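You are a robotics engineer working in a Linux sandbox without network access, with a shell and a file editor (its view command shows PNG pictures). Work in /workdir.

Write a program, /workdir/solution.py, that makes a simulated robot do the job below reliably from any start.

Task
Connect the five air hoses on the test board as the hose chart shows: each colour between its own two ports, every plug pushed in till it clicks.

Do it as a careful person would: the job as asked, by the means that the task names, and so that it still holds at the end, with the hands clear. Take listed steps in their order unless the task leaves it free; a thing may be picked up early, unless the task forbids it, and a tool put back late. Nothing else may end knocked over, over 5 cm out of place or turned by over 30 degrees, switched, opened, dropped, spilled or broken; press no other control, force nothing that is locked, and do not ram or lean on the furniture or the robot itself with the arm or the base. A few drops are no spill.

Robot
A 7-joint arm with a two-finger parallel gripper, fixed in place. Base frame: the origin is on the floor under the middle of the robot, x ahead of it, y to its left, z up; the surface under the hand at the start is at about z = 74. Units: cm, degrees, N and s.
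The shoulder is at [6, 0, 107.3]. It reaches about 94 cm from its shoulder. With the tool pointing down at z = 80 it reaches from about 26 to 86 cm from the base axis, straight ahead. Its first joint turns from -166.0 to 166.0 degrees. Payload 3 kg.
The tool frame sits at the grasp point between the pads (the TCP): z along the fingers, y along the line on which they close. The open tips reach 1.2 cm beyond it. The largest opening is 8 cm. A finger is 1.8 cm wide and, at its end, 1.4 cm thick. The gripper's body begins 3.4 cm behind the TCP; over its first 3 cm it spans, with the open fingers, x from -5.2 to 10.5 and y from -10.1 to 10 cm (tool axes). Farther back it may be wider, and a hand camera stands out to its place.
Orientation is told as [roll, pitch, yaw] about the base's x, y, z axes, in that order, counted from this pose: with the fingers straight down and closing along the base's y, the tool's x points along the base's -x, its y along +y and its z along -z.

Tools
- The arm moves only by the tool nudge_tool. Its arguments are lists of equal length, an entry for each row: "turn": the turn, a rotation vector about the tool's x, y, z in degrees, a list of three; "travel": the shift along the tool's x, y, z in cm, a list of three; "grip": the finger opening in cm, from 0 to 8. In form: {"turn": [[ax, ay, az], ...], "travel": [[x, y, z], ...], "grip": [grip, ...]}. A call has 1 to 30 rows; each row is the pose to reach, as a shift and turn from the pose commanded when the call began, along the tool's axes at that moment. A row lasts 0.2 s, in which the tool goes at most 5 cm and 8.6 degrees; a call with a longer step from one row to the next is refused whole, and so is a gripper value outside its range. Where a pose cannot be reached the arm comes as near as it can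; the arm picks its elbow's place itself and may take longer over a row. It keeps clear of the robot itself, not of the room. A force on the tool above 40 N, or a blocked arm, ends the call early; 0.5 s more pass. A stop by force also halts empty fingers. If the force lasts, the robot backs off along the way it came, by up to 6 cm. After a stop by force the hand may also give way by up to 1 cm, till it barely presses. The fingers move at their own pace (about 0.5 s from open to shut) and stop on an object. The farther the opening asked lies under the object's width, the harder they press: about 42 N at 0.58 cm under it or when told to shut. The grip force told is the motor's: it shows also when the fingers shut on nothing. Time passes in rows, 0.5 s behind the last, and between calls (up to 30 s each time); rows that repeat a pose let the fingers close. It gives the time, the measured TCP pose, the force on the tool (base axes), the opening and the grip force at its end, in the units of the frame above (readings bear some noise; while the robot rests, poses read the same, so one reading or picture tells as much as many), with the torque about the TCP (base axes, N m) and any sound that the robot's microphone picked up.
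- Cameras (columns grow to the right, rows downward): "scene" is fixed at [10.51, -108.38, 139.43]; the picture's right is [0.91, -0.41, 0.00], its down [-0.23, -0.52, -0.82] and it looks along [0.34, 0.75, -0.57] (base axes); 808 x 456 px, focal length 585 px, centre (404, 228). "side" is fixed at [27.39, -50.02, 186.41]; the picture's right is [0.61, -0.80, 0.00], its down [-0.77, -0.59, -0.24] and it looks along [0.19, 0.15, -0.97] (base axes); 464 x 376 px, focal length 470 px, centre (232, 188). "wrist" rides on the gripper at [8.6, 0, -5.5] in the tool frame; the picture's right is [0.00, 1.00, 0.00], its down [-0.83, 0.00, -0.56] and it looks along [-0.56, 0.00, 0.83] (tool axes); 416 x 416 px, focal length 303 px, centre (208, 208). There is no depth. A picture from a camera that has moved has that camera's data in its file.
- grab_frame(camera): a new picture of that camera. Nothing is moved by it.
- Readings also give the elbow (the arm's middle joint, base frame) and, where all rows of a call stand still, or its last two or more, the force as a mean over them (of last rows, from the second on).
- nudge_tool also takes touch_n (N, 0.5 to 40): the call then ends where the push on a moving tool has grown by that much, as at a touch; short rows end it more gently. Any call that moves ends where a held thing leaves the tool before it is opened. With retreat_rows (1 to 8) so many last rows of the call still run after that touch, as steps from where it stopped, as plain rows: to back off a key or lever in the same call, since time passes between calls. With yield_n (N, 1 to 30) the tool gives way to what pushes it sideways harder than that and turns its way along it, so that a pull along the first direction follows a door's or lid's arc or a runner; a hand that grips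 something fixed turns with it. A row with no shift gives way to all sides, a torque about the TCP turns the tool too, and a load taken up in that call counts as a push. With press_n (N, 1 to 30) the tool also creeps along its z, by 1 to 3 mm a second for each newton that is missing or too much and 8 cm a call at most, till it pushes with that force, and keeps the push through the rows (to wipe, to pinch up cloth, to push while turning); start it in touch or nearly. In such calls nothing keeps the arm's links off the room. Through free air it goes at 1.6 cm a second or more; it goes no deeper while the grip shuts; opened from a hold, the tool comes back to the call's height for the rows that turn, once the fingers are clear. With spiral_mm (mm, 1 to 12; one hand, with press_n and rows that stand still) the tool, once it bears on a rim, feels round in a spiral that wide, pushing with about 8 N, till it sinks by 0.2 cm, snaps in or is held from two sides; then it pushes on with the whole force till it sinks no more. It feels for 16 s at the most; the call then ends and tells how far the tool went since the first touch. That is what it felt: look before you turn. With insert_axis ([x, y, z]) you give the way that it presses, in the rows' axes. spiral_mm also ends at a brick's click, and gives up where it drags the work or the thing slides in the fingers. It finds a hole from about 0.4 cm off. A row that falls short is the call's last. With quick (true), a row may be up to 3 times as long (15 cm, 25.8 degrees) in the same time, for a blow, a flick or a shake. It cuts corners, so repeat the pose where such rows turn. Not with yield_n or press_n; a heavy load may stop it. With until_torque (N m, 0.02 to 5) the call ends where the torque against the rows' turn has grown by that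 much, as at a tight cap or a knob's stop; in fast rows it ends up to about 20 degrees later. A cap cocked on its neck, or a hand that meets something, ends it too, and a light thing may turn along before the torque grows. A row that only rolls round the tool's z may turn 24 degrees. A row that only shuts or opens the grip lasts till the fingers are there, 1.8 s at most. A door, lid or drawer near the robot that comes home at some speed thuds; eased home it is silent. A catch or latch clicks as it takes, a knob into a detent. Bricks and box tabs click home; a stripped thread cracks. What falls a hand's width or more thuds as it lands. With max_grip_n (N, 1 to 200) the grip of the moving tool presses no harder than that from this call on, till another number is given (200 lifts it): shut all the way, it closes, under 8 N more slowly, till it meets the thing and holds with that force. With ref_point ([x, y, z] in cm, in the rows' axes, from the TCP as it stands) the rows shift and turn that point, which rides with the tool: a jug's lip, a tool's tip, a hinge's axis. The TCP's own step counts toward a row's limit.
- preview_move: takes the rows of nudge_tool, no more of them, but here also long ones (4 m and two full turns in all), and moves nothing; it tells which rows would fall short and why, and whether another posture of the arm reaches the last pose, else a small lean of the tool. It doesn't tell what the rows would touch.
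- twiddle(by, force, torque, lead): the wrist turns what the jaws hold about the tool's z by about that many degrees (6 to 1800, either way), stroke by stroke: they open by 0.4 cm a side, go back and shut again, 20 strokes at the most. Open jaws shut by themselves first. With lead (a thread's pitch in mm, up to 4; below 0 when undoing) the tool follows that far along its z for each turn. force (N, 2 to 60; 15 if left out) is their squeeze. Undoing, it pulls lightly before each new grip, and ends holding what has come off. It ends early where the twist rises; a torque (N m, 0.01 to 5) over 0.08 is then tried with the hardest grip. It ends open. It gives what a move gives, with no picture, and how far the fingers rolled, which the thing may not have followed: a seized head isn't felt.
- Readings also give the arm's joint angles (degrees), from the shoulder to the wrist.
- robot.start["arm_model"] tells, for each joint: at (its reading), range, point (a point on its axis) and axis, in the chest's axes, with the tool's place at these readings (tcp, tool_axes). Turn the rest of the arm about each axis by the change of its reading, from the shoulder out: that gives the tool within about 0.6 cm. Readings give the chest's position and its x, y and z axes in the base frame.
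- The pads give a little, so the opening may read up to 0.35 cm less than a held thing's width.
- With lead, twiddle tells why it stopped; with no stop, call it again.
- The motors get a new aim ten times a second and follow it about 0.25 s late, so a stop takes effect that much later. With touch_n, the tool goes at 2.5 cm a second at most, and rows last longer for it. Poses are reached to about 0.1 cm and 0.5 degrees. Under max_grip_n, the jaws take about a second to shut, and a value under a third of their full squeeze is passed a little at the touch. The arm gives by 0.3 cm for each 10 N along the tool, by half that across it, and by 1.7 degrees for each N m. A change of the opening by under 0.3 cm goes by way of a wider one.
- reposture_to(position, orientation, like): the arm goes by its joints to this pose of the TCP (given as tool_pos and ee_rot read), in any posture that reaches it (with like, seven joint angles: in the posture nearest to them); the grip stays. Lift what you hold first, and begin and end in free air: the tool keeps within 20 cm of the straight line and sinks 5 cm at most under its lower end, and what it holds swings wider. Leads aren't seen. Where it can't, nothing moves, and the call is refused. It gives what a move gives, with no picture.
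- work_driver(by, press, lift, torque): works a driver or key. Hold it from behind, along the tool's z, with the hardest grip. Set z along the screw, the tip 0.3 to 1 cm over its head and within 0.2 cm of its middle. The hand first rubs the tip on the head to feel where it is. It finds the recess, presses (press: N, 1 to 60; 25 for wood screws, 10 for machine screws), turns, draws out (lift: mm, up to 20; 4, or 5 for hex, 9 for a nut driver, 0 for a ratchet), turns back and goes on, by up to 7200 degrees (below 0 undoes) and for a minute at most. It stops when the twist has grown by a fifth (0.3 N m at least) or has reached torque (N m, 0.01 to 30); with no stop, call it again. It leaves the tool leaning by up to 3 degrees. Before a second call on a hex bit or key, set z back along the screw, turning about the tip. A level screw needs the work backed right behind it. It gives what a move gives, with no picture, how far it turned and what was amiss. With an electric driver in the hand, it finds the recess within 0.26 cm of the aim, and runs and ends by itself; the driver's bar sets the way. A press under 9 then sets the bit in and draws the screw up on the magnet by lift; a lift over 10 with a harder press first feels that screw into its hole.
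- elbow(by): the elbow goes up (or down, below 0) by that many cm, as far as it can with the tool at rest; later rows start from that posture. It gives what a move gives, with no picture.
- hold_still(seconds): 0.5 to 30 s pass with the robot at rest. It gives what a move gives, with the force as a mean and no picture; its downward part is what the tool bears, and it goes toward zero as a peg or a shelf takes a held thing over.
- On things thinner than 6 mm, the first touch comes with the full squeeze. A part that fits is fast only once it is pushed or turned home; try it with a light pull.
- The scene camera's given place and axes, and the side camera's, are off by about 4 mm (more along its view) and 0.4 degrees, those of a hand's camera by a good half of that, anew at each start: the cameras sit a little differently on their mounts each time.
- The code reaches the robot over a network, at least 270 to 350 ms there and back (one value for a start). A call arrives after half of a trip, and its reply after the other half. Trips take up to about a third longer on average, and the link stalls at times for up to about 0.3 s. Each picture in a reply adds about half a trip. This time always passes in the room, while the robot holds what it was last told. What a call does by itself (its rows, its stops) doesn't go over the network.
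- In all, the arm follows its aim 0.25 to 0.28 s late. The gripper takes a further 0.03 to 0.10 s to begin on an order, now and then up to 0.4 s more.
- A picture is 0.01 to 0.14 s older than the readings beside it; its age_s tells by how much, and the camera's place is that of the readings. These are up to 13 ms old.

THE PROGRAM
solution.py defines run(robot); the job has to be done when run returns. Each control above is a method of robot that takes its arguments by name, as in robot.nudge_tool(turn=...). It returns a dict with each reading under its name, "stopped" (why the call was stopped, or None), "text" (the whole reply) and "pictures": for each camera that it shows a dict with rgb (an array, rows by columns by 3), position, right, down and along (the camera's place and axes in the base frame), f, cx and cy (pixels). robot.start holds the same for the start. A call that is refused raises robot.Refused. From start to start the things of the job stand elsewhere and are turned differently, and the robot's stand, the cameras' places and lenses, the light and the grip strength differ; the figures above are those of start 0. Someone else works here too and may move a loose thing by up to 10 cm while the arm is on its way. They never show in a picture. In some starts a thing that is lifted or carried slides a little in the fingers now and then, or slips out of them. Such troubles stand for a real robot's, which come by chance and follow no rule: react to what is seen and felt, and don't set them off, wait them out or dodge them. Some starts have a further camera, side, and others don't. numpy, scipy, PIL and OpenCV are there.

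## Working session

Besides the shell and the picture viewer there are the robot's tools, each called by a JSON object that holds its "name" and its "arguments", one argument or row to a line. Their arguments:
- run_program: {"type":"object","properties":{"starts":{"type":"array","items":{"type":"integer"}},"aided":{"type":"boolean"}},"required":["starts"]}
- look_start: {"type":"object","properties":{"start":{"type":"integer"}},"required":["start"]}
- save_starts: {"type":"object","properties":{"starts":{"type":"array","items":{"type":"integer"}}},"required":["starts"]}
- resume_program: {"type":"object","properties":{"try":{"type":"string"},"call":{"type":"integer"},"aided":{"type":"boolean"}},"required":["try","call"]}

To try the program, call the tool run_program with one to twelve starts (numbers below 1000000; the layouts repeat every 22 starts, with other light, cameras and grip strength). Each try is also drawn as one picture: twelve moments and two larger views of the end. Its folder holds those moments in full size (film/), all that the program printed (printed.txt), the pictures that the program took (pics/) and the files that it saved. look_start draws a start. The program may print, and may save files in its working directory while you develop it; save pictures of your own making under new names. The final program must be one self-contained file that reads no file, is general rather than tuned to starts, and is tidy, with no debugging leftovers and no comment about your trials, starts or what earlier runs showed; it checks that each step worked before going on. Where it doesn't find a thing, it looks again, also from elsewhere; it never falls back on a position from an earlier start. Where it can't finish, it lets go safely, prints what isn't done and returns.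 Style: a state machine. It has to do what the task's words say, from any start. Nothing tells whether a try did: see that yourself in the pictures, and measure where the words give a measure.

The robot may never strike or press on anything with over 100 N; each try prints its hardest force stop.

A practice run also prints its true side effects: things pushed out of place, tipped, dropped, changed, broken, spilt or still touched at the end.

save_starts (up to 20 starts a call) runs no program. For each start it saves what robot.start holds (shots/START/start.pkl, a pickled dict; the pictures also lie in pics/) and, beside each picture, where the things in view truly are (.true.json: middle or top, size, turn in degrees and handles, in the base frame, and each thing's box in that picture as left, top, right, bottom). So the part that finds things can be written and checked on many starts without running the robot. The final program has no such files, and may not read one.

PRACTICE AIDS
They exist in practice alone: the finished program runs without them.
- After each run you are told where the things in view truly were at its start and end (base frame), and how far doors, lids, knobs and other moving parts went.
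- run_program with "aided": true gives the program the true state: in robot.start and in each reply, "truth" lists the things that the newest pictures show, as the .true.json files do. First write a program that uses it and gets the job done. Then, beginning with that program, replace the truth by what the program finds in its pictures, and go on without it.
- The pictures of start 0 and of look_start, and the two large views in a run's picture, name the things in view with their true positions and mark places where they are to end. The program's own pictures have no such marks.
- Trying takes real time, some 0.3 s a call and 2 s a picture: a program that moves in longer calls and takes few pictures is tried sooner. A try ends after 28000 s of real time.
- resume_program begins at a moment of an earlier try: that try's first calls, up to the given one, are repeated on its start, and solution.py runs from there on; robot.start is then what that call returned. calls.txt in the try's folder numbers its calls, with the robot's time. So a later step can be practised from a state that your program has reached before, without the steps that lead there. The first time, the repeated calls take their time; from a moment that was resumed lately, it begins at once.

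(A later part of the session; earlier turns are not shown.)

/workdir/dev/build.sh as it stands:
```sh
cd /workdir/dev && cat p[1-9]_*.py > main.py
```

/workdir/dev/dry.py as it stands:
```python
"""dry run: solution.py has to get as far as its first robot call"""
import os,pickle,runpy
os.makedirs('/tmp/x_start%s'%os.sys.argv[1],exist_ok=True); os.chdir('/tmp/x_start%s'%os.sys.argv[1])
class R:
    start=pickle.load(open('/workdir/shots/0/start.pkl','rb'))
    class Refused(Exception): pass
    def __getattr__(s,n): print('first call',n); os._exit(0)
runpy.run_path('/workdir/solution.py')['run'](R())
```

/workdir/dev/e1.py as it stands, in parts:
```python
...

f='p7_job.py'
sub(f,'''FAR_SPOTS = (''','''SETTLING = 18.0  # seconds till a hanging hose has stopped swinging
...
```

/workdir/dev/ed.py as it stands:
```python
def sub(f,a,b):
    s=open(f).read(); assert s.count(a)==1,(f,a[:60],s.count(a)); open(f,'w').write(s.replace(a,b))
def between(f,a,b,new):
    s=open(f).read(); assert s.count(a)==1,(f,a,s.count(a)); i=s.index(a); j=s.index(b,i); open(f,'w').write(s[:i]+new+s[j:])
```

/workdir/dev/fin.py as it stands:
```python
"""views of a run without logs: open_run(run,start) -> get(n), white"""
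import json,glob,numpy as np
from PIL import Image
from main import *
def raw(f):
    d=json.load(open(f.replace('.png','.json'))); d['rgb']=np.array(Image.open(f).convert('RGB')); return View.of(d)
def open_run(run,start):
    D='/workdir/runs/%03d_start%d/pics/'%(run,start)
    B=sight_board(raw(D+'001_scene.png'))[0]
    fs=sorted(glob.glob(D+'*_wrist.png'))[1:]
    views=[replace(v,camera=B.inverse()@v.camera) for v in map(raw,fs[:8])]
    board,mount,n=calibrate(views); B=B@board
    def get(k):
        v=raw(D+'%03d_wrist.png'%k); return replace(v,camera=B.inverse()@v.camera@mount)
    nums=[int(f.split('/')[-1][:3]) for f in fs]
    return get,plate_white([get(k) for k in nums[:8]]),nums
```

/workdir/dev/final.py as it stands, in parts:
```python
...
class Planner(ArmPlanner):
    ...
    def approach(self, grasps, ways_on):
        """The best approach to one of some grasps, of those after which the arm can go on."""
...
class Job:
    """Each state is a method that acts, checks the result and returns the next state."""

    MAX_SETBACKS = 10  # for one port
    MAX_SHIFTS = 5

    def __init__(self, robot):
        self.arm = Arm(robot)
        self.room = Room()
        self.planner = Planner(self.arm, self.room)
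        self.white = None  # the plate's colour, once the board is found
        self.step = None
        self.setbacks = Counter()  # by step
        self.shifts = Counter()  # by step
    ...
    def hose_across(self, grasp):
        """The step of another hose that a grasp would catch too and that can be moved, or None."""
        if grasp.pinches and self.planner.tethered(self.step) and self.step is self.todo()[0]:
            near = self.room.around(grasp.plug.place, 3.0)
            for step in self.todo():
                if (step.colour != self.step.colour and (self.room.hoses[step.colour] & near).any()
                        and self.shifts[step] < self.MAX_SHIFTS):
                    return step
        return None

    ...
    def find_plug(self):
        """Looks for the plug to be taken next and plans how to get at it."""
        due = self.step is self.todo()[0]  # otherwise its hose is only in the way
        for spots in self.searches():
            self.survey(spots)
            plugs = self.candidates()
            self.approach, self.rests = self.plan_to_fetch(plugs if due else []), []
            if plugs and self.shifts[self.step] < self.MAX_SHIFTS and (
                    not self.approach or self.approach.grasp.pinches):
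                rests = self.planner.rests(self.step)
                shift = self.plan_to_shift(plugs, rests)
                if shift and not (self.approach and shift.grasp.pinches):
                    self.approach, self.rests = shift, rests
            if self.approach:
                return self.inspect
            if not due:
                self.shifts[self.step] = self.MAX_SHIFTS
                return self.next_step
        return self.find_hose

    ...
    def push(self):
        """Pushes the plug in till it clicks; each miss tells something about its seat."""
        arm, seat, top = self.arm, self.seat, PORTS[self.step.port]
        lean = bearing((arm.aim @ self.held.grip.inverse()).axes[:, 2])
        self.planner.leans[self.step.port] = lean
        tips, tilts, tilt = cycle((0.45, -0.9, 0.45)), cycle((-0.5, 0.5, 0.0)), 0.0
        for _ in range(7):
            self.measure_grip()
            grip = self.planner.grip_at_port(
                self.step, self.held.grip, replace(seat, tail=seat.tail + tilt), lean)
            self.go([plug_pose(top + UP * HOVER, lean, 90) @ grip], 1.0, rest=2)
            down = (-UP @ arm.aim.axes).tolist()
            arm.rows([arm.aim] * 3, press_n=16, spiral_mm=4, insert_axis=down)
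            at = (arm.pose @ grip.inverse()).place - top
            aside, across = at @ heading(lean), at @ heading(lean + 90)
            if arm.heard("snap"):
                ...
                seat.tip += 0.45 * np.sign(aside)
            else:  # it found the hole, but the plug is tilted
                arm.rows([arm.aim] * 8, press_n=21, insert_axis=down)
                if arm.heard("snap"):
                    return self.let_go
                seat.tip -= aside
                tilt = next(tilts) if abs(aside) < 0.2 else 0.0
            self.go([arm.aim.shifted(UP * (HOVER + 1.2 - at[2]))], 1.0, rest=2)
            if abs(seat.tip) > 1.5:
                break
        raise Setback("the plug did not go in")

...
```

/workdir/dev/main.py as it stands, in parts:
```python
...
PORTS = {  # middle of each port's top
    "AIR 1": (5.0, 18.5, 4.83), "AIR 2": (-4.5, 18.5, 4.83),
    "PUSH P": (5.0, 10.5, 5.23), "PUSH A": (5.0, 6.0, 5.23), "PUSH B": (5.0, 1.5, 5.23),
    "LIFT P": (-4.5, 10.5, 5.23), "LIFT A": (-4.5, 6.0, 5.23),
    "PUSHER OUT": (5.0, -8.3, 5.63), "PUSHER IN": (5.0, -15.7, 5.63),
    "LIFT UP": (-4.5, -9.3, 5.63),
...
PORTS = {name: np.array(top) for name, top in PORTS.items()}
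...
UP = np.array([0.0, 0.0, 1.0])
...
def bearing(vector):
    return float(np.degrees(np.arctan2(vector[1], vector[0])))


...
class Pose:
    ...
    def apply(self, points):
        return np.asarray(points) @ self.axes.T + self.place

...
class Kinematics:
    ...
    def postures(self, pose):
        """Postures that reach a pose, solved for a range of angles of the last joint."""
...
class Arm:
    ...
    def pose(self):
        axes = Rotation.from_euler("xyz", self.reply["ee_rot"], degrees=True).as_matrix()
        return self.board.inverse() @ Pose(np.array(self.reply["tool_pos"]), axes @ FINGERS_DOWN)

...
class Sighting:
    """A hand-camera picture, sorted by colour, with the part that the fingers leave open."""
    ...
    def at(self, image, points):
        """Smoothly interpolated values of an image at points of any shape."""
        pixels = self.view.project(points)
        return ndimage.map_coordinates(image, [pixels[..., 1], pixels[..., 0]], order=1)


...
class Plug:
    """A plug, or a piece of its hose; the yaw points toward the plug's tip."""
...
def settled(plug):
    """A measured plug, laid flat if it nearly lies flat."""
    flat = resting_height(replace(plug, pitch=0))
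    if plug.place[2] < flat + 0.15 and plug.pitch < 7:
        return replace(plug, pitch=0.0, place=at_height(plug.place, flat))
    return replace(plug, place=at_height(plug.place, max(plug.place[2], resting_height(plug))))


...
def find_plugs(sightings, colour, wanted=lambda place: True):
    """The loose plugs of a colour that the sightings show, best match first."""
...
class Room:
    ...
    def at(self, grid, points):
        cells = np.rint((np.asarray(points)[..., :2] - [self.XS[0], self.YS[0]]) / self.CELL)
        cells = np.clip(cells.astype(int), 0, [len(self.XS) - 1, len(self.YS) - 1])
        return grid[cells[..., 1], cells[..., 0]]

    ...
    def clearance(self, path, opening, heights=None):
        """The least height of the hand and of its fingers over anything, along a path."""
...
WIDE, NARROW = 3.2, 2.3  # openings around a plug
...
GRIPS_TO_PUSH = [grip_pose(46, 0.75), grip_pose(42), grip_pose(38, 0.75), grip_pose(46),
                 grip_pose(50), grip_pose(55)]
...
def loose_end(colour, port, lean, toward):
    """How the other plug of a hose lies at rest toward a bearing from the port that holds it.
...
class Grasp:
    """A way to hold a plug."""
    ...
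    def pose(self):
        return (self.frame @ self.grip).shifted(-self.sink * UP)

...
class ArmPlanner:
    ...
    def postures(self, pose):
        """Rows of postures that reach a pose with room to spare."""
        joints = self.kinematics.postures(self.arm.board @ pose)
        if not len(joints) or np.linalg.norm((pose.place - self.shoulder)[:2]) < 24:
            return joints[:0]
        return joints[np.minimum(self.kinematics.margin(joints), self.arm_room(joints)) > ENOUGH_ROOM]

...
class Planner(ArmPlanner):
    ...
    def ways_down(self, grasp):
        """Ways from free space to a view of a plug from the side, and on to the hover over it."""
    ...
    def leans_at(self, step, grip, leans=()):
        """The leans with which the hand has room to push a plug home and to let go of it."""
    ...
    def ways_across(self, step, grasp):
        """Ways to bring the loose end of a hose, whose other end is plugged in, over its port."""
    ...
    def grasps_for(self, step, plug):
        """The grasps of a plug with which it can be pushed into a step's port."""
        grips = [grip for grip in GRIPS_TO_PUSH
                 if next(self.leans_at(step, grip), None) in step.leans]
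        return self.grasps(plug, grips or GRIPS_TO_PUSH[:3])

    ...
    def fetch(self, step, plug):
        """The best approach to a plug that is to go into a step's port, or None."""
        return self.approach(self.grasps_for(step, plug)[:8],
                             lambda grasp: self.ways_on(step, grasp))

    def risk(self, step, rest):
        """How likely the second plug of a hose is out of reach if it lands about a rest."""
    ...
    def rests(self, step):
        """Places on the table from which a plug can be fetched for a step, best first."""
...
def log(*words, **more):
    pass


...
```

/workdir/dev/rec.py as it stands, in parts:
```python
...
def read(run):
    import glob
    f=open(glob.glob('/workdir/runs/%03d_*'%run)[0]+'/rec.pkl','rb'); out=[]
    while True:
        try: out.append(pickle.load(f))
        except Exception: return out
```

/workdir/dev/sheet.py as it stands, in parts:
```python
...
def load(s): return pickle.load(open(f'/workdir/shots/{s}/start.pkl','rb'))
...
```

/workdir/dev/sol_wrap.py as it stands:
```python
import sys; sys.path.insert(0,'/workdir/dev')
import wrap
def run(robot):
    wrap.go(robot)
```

View /workdir/v/a.png

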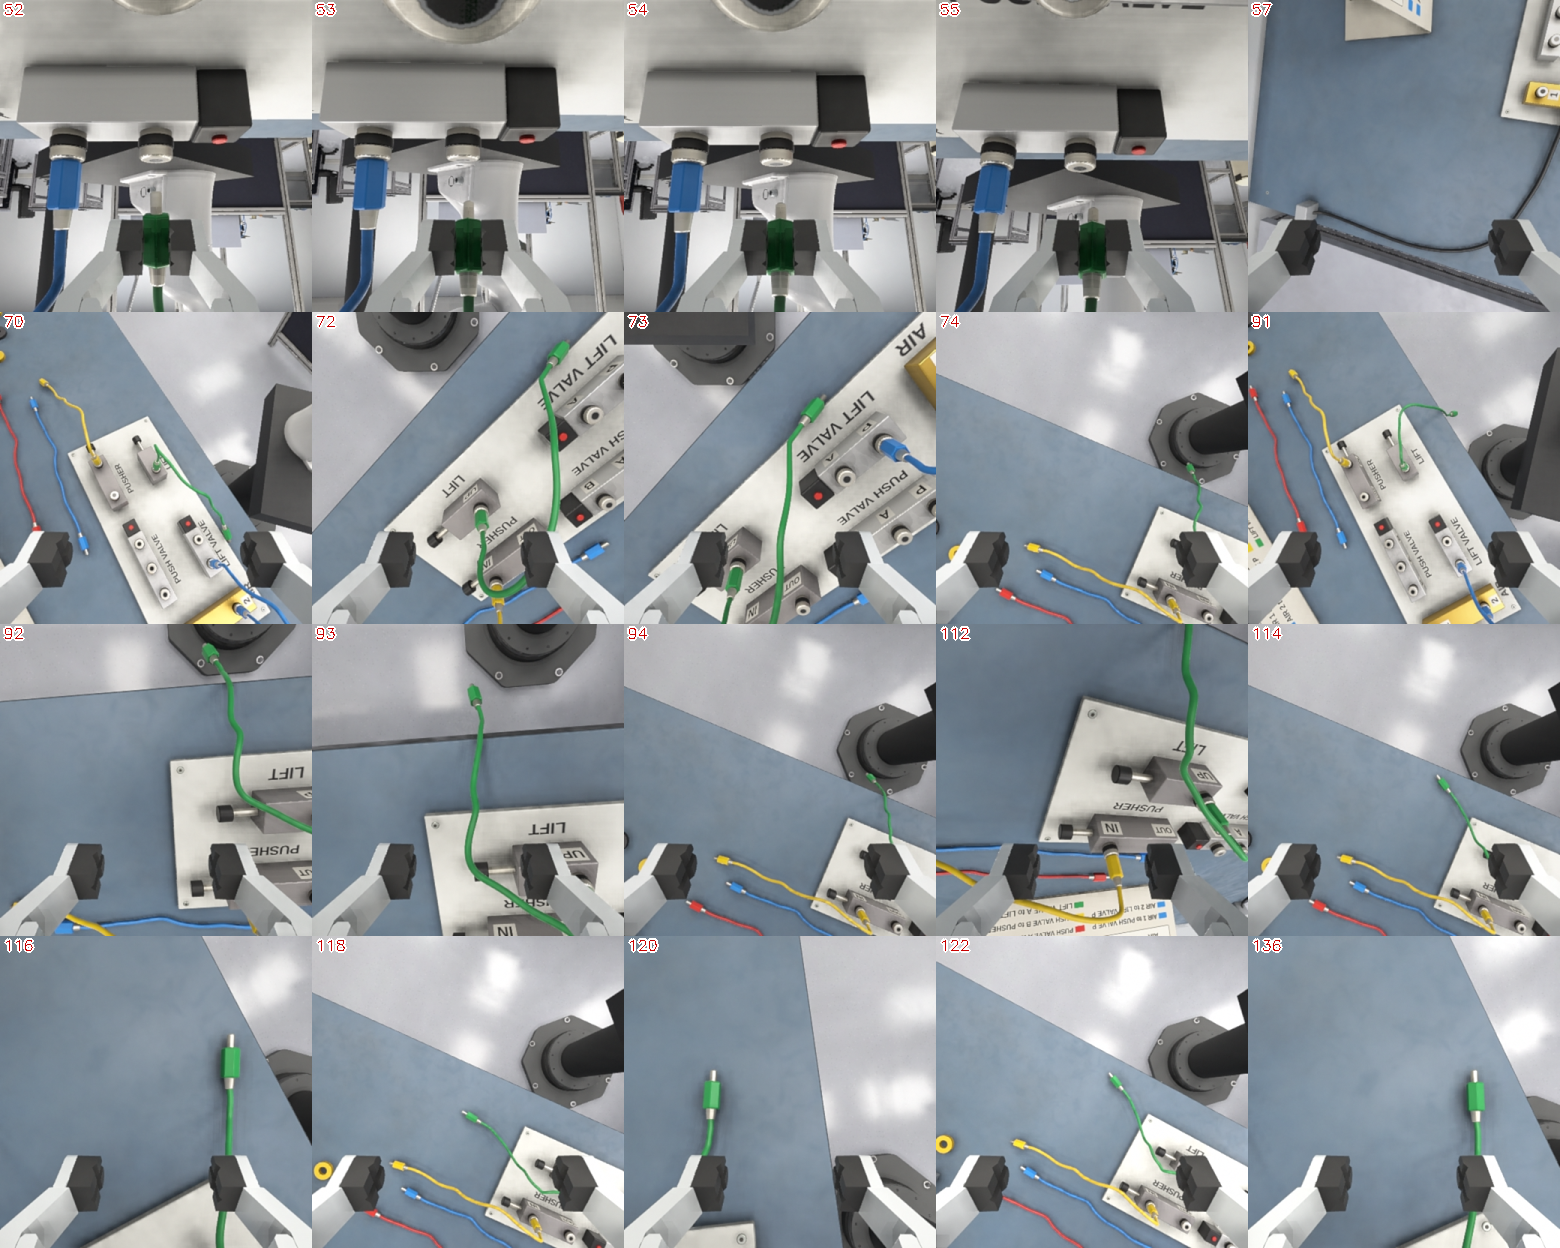

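```bash
cd /workdir/dev; cat > t62.py <<'EOF'
import re,glob,sys,collections
C=collections.Counter()
for d in sorted(sum([glob.glob('/workdir/runs/%03d_start*'%int(r)) for r in sys.argv[1:]],[])):
    try: t=open(d+'/log.txt').read()
    except OSError: continue
    for m in re.finditer(r'== push \S+ (.*?)\n(.*?)\[\d+\] == (\w+)',t,re.S):
        rows=[l for l in m[2].split('\n') if re.search(r'\]   (held|pushed|again)|SETBACK',l)]
        n=sum('pushed' in l for l in rows); C[n,m[3],any('again' in l for l in rows)]+=1
        if n!=1 or m[3]!='let_go':
            print(d.split('/')[-1],m[1],m[3])
            for l in rows: print('     ',re.sub(r'^\[\d+\] +','',l)[:110])
print(sorted(C.items()))
EOF
python t62.py 35 36 37 39 40 | cut -c1-130 | head -150
```

```text
035_start128 PUSH P let_go
      held 0.0 -0.26 1.24
      pushed [-0.66 -0.25  1.26] aside -0.66 tip 0.10 tail -0.13 False [0.4 0.3 7.3] 1297.3
      held -0.02 -0.16 1.24
      pushed [0.03 0.06 1.24] aside 0.03 tip -0.35 tail -0.13 True [ 0.2 -0.2  5.4] 1305.9
035_start131 LIFT A let_go
      held 0.36 0.19 1.38
      pushed [0.57 0.05 1.75] aside 0.57 tip 0.00 tail -0.00 False [-0.6 -1.1  7.2] 480.2
      again [0.78 0.05 1.6 ] False [-1.4 -0.  18.6] 482.7
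      held 0.36 0.33 1.35
      pushed [-0.    0.04  1.17] aside -0.00 tip -0.57 tail 0.13 True [-0.4 -0.3  5.7] 492.5
036_start116 AIR 2 let_go
      held -0.08 -0.21 1.26
      pushed [ 0.13 -0.74  1.19] aside -0.13 tip -0.12 tail -0.16 False [-0.4  0.4  7.2] 411.8
      held -0.12 -0.05 1.23
      pushed [0.42 0.28 1.56] aside 0.49 tip -0.57 tail -0.10 False [ 0.4 -0.4  7.1] 422.6
      again [0.54 0.29 1.47] False [-2.4 -0.6 19. ] 425.1
      held -0.14 -0.0 1.23
      pushed [0.03 0.08 1.09] aside 0.05 tip -1.06 tail -0.05 True [-1.6  0.2  5.5] 434.1
036_start116 PUSH A let_go
      held 0.24 0.09 1.22
      pushed [-0.75  0.1   1.22] aside -0.75 tip -0.12 tail -0.03 False [ 0.3 -0.1  7.3] 1412.3
      held 0.24 0.09 1.22
      pushed [0.04 0.07 1.16] aside 0.04 tip -0.57 tail 0.02 True [-0.  -0.9  5.6] 1421.9
036_start121 AIR 2 put_aside
      held None None 1.22
      SETBACK the plug sits badly in the fingers
036_start121 AIR 2 let_go
      held 0.32 0.5 1.23
      pushed [-0.07 -0.64  1.21] aside -0.50 tip 0.10 tail 0.34 False [-0.4  0.8  6.8] 670.9
      held 0.3 0.43 1.22
      pushed [0.21 0.23 1.17] aside 0.31 tip -0.35 tail 0.34 True [-0.2  0.2  6.6] 682.4
036_start123 PUSH B let_go
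      held 0.24 -0.0 1.37
      pushed [-0.15 -0.48  1.2 ] aside -0.15 tip 0.00 tail -0.13 False [0.5 0.4 7.7] 1270.5
      held 0.22 0.1 1.33
      pushed [-0.32 -0.27  1.16] aside -0.32 tip -0.45 tail -0.03 False [0.9 0.4 7. ] 1284.0
      held 0.16 -0.01 1.24
      pushed [-0.59  0.15  1.16] aside -0.59 tip -0.90 tail -0.02 False [0.8 0.4 6.8] 1296.8
      held 0.12 -0.06 1.24
      pushed [0.04 0.08 1.17] aside 0.04 tip -1.35 tail -0.03 False [0.9 0.2 7.4] 1312.2
      held 0.12 0.13 1.24
      pushed [0.35 0.02 1.49] aside 0.35 tip -0.90 tail 0.04 False [0.6 0.2 6.5] 1323.4
      again [ 0.45 -0.01  1.33] False [-2.8  2.1 18.8] 1325.8
      held 0.1 0.18 1.24
      pushed [0.04 0.02 1.07] aside 0.04 tip -1.25 tail 0.09 True [0.1 0.5 5.6] 1334.6
039_start144 PUSH P let_go
      held -0.06 None 1.22
      pushed [-0.22 -0.07  1.96] aside -0.22 tip 0.10 tail 0.03 False [0.7 0.2 8.3] 914.4
      again [-0.2  -0.07  1.85] False [-3.  -0.2 19.5] 916.8
      held -0.06 None 1.22
      pushed [0.25 0.02 1.38] aside 0.25 tip 0.32 tail 0.03 True [-0.7 -0.6  7.8] 931.2
039_start144 PUSH A let_go
      held -0.06 None 1.38
      pushed [0.36 0.01 1.69] aside 0.36 tip 0.10 tail 0.05 False [ 0.4 -0.6  6.5] 1109.2
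      again [ 0.4  -0.02  1.61] False [-3.5 -0.7 19.4] 1111.7
      held -0.1 None 1.37
      pushed [ 0.06 -0.04  1.51] aside 0.06 tip -0.26 tail 0.05 False [-0.8 -0.1  8.2] 1125.5
      again [ 0.08 -0.03  1.26] True [-4.7  1.6 18.3] 1127.9
040_start1102 PUSH A put_aside
      held -0.52 None 1.3
      SETBACK the plug sits badly in the fingers
040_start1105 PUSH A put_aside
      held 0.72 -0.04 1.23
      pushed [-0.17 -0.4   1.16] aside -0.17 tip -0.12 tail -0.08 False [0.4 0.3 7.4] 1072.0
      held 0.62 0.01 1.23
      pushed [-0.36 -0.07  1.14] aside -0.36 tip -0.57 tail -0.03 False [0.6 0.2 7.2] 1085.5
      held 0.5 -0.18 1.23
      pushed [-0.48  0.29  1.19] aside -0.48 tip -1.02 tail -0.09 False [-0.6  0.5  6.3] 1095.3
      held 0.46 -0.25 1.23
      pushed [ 0.48 -0.07  1.48] aside 0.48 tip -1.47 tail -0.14 False [ 1.2 -1.1  7.1] 1106.9
      again [ 0.8  -0.09  1.25] False [-1.4  0.9 17.4] 1109.3
      SETBACK the plug did not go in
040_start1107 AIR 2 let_go
      held -0.24 None 1.21
      pushed [-0.01 -0.07  1.82] aside -0.05 tip -0.12 tail 0.12 False [-1.   1.1  7.8] 555.2
      again [-0.   -0.07  1.66] False [-2.7  1.5 18.4] 557.6
      held -0.24 -0.37 1.2
      pushed [-0.09 -0.01  1.32] aside -0.07 tip -0.07 tail -0.59 True [ 0.3 -1.2  6. ] 570.4
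040_start1138 PUSH P let_go
      held -0.24 -0.45 1.22
      pushed [-0.57 -0.35  1.39] aside -0.65 tip 0.10 tail -0.21 False [-0.3  0.6  6.9] 1032.5
      held -0.26 -0.21 1.21
      pushed [ 0.2  -0.01  1.25] aside 0.19 tip -0.35 tail -0.19 True [-0.7  0.9  6.1] 1041.7
040_start1138 PUSH B let_go
      held -0.16 -0.42 1.2
      pushed [ 0.79 -0.22  1.4 ] aside 0.79 tip -0.12 tail -0.30 False [-0.2  0.6  7.4] 1357.9
      held -0.16 -0.42 1.2
      pushed [ 0.03 -0.05  1.33] aside 0.03 tip 0.33 tail -0.32 True [ 0.7 -0.5  6.2] 1366.5
[((0, 'put_aside', False), 2), ((1, 'let_go', False), 448), ((1, 'let_go', True), 21), ((2, 'let_go', False), 5), ((2, 'let_go', T
```

```bash
cd /workdir/dev; export OMP_NUM_THREADS=1; cat > t63.py <<'EOF'
import fin,snap,re
from main import *
get,white,nums=fin.open_run(41,153)
t=open('/workdir/runs/035_start131/log.txt').read()
m=re.search(r'\[(\d+)\] == inspect \S+ LIFT A',t)
J=snap.load(35,131,int(m[1]),'inspect'); P=J.planner; st=J.step; top=PORTS['LIFT UP']
P.loose=[p for p in P.loose if p.colour!='green']; J.room.hoses['green'][:]=False
for k in (49,72,116,120,136):
    S=[Sighting(get(nums[j-2]),white,5.0) for j in (k,k+1)]
    for p in find_plugs(S,'green')[:1]:
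        p=settled(p); v=p.place-top; pl=P.fetch(st,p)
        print(k,p,'yaw %d pitch %d b %d d %.1f'%(p.yaw,p.pitch,bearing(v),np.linalg.norm(v[:2])),pl and round(pl.cost,1))
print([(round(bearing(r.place-top)),round(r.yaw),round(P.risk(st,r),2)) for r in P.rests(st)])
B=range(-130,-55,5); print('    '+''.join('%5d'%b for b in B))
for dy in (-30,-15,0,15,30):
    row=''
    for b in B:
        r=loose_end('green','LIFT UP',70,b); pl=P.fetch(st,replace(r,yaw=b+dy)); row+='    .' if not pl else '%5d'%pl.cost
    print('%4d'%dy+row,flush=True)
EOF
timeout 560 python t63.py
```

```text
49 green plug at [ -7.  -36.8   1. ] yaw -88 pitch 16 b -95 d 27.6 -10.4
72 green plug at [-10.7   8.    1.6] yaw 91 pitch 34 b 109 d 18.4 None
116 green plug at [-14.  -31.    0.6] yaw -119 pitch 0 b -113 d 23.7 None
120 green plug at [ -7.3 -33.7   0.6] yaw -95 pitch 0 b -96 d 24.5 None
136 green plug at [-12.6 -31.9   0.9] yaw -112 pitch 4 b -109 d 24.0 -10.7
[(-95, -87, np.float64(0.0)), (-110, -110, np.float64(0.0)), (-80, -64, np.float64(0.0)), (-65, -42, np.float64(0.0))]
     -130 -125 -120 -115 -110 -105 -100  -95  -90  -85  -80  -75  -70  -65  -60
 -30  -12  -12  -12  -12  -12  -12  -12  -12  -12  -12  -12   -7    .    .    .
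 -15  -12  -12  -12  -12  -12  -12  -12  -12  -12  -11  -12   -6    .    .    .
   0   -9  -10  -11   -9  -10  -11   -8  -10  -11  -11  -11  -11   -4    .    .
  15   -5   -8  -10  -10  -10  -11  -11  -12  -10  -11  -11  -11  -11  -11    .
  30   -5   -8  -10   -7   -9  -11   -8   -8  -10  -11   -8   -8   -8   -8   -8
```

```bash
cd /workdir/dev; export OMP_NUM_THREADS=1; cat > t64.py <<'EOF'
import snap,re
from main import *
t=open('/workdir/runs/035_start131/log.txt').read()
m=re.search(r'\[(\d+)\] == inspect \S+ LIFT A',t)
J=snap.load(35,131,int(m[1]),'inspect'); P=J.planner; st=J.step; top=PORTS['LIFT UP']
P.loose=[p for p in P.loose if p.colour!='green']; J.room.hoses['green'][:]=False
for place,yaw,pitch in (((-7.3,-33.7,.65),-95,0),((-14,-31,.65),-119,0),((-12.6,-31.9,.8),-112,4),((-7.3,-36,.65),-95,0)):
    p=Plug('green',np.array(place),yaw,pitch); G=P.grasps_for(st,p)
    print(p,len(G),[ (round(np.degrees(np.arccos(g.grip.axes[0,2]))),g.roll,round(g.cost,1),len(P.postures(g.pose)),len(list(P.ways_across(st,g))),len(list(P.ways_down(g)))) for g in G[:8]])
    for grip in GRIPS_TO_PUSH:
        g=Grasp(p,0,grip,WIDE); pts=g.pose.apply(J.room.HAND); gap=pts[:,2]-J.room.at(J.room.heights,pts); k=gap.argmin()
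        print('   ',round(np.degrees(np.arccos(grip.axes[0,2]))),grip.place[2],next(P.leans_at(st,grip),None),'gap %.2f'%gap[k],pts[k].round(1),J.room.HAND[k].round(1),'fingers %.2f'%J.room.clearance([g.pose],WIDE))
EOF
timeout 560 python t64.py
```

```text
green plug at [ -7.3 -33.7   0.6] 1 [(42, 0, np.float64(0.0), 0, 3, 9)]
    46 0.75 None gap 1.10 [ -4.2 -26.6   1.1] [-5.2 -2.5 -4.6] fingers -0.09
    42 0.96 0 gap 0.82 [ -4.2 -26.6   0.8] [-5.2 -2.5 -4.6] fingers 0.14
    38 0.75 0 gap 0.13 [ -4.2 -26.7   0.1] [-5.2 -2.5 -4.6] fingers -0.27
    46 0.96 None gap 1.31 [ -4.2 -26.6   1.3] [-5.2 -2.5 -4.6] fingers 0.12
    50 0.96 None gap 1.79 [ -4.2 -26.6   1.8] [-5.2 -2.5 -4.6] fingers 0.11
    55 0.96 -75 gap 2.40 [ -4.2 -26.6   2.4] [-5.2 -2.5 -4.6] fingers 0.11
green plug at [-14.  -31.    0.6] 1 [(42, 0, np.float64(0.0), 0, 3, 9)]
    46 0.75 None gap 1.10 [ -8.2 -25.8   1.1] [-5.2 -2.5 -4.6] fingers -0.09
    42 0.96 0 gap 0.82 [ -8.3 -25.8   0.8] [-5.2 -2.5 -4.6] fingers 0.14
    38 0.75 0 gap 0.13 [ -8.3 -25.8   0.1] [-5.2 -2.5 -4.6] fingers -0.27
    46 0.96 None gap 1.31 [ -8.2 -25.8   1.3] [-5.2 -2.5 -4.6] fingers 0.12
    50 0.96 None gap 1.79 [ -8.2 -25.7   1.8] [-5.2 -2.5 -4.6] fingers 0.11
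    55 0.96 -75 gap 2.40 [ -8.3 -25.8   2.4] [-5.2 -2.5 -4.6] fingers 0.11
green plug at [-12.6 -31.9   0.8] 2 [(42, 0, np.float64(0.0), 52, 3, 9), (38, 0, np.float64(5.0), 0, 7, 9)]
    46 0.75 None gap 1.76 [ -7.5 -26.    1.8] [-5.2 -2.5 -4.6] fingers 0.08
    42 0.96 0 gap 1.49 [ -7.5 -26.1   1.5] [-5.2 -2.5 -4.6] fingers 0.30
    38 0.75 0 gap 0.79 [ -7.5 -26.1   0.8] [-5.2 -2.5 -4.6] fingers 0.11
    46 0.96 None gap 1.97 [ -7.5 -26.    2. ] [-5.2 -2.5 -4.6] fingers 0.29
    50 0.96 None gap 2.45 [ -7.6 -26.1   2.5] [-5.2 -2.5 -4.6] fingers 0.29
    55 0.96 -75 gap 3.05 [ -7.6 -26.2   3.1] [-5.2 -2.5 -4.6] fingers 0.30
green plug at [ -7.3 -36.    0.6] 1 [(42, 0, np.float64(0.0), 95, 3, 9)]
    46 0.75 None gap 1.10 [ -4.2 -28.9   1.1] [-5.2 -2.5 -4.6] fingers -0.09
    42 0.96 0 gap 0.82 [ -4.2 -28.9   0.8] [-5.2 -2.5 -4.6] fingers 0.14
    38 0.75 0 gap 0.13 [ -4.2 -29.    0.1] [-5.2 -2.5 -4.6] fingers -0.27
    46 0.96 None gap 1.31 [ -4.2 -28.9   1.3] [-5.2 -2.5 -4.6] fingers 0.12
    50 0.96 None gap 1.79 [ -4.2 -28.9   1.8] [-5.2 -2.5 -4.6] fingers 0.11
    55 0.96 -75 gap 2.40 [ -4.2 -28.9   2.4] [-5.2 -2.5 -4.6] fingers 0.11
```

```bash
cd /workdir/dev; export OMP_NUM_THREADS=1; cat > /tmp/e.py <<'EOF'
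from ed import *
f='p7_job.py'
sub(f,'''    MAX_SHIFTS = 5
''','''    MAX_SHIFTS = 8  # of a hose to a better place
    MAX_PUSHES = 3  # with one grasp
''')
sub(f,'''        tips, tilts, tilt = cycle((0.45, -0.9, 0.45)), cycle((-0.5, 0.5, 0.0)), 0.0
        for _ in range(7):
''','''        tips, tilts, tilt = cycle((0.45, -0.9)), cycle((-0.5, 0.5)), 0.0
        for _ in range(self.MAX_PUSHES):
''')
sub(f,'''            if abs(seat.tip) > 1.5:
                break
''','')
sub(f,'''            if plugs and self.shifts[self.step] < self.MAX_SHIFTS and (
                    not self.approach or self.approach.grasp.pinches):
''','''            patience = self.MAX_SHIFTS // 2 if self.approach else self.MAX_SHIFTS
            if plugs and self.shifts[self.step] < patience and (
                    not self.approach or self.approach.grasp.pinches):
''')
sub(f,'''                        and self.shifts[step] < self.MAX_SHIFTS):
''','''                        and self.shifts[step] < self.MAX_SHIFTS // 2):
''')
sub(f,'''                self.shifts[self.step] = self.MAX_SHIFTS
''','''                self.shifts[self.step] = max(self.shifts[self.step], self.MAX_SHIFTS // 2)
''')
EOF
PYTHONPATH=. python /tmp/e.py; sh build.sh; grep -n "MAX_SHIFTS" p7_job.py; cp sol_wrap.py ../solution.py
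```

```text
18:    MAX_SHIFTS = 8  # of a hose to a better place
257:                        and self.shifts[step] < self.MAX_SHIFTS // 2):
323:            patience = self.MAX_SHIFTS // 2 if self.approach else self.MAX_SHIFTS
334:                self.shifts[self.step] = max(self.shifts[self.step], self.MAX_SHIFTS // 2)
341:        if planner.tethered(step) and self.shifts[step] < self.MAX_SHIFTS + 2:
```

```bash
cd /workdir/dev; export OMP_NUM_THREADS=1; timeout 200 python -u dry.py 0
```

```text
first call grab_frame
```

```bash
cd /workdir/dev; export OMP_NUM_THREADS=1; sed -i 's|self.MAX_SHIFTS // 2|self.MAX_TIDYING|g' p7_job.py; cat > /tmp/e.py <<'EOF'
from ed import *
f='p7_job.py'
sub(f,'''    MAX_SHIFTS = 8  # of a hose to a better place
''','''    MAX_SHIFTS = 8  # of a hose whose plug is out of reach
    MAX_TIDYING = 4  # shifts of a hose that only lies too near another
''')
EOF
PYTHONPATH=. python /tmp/e.py; sh build.sh; grep -n "MAX_TIDY" p7_job.py; timeout 200 python -u dry.py 0
```

```text
19:    MAX_TIDYING = 4  # shifts of a hose that only lies too near another
258:                        and self.shifts[step] < self.MAX_TIDYING):
324:            patience = self.MAX_TIDYING if self.approach else self.MAX_SHIFTS
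335:                self.shifts[self.step] = max(self.shifts[self.step], self.MAX_TIDYING)
first call grab_frame
```

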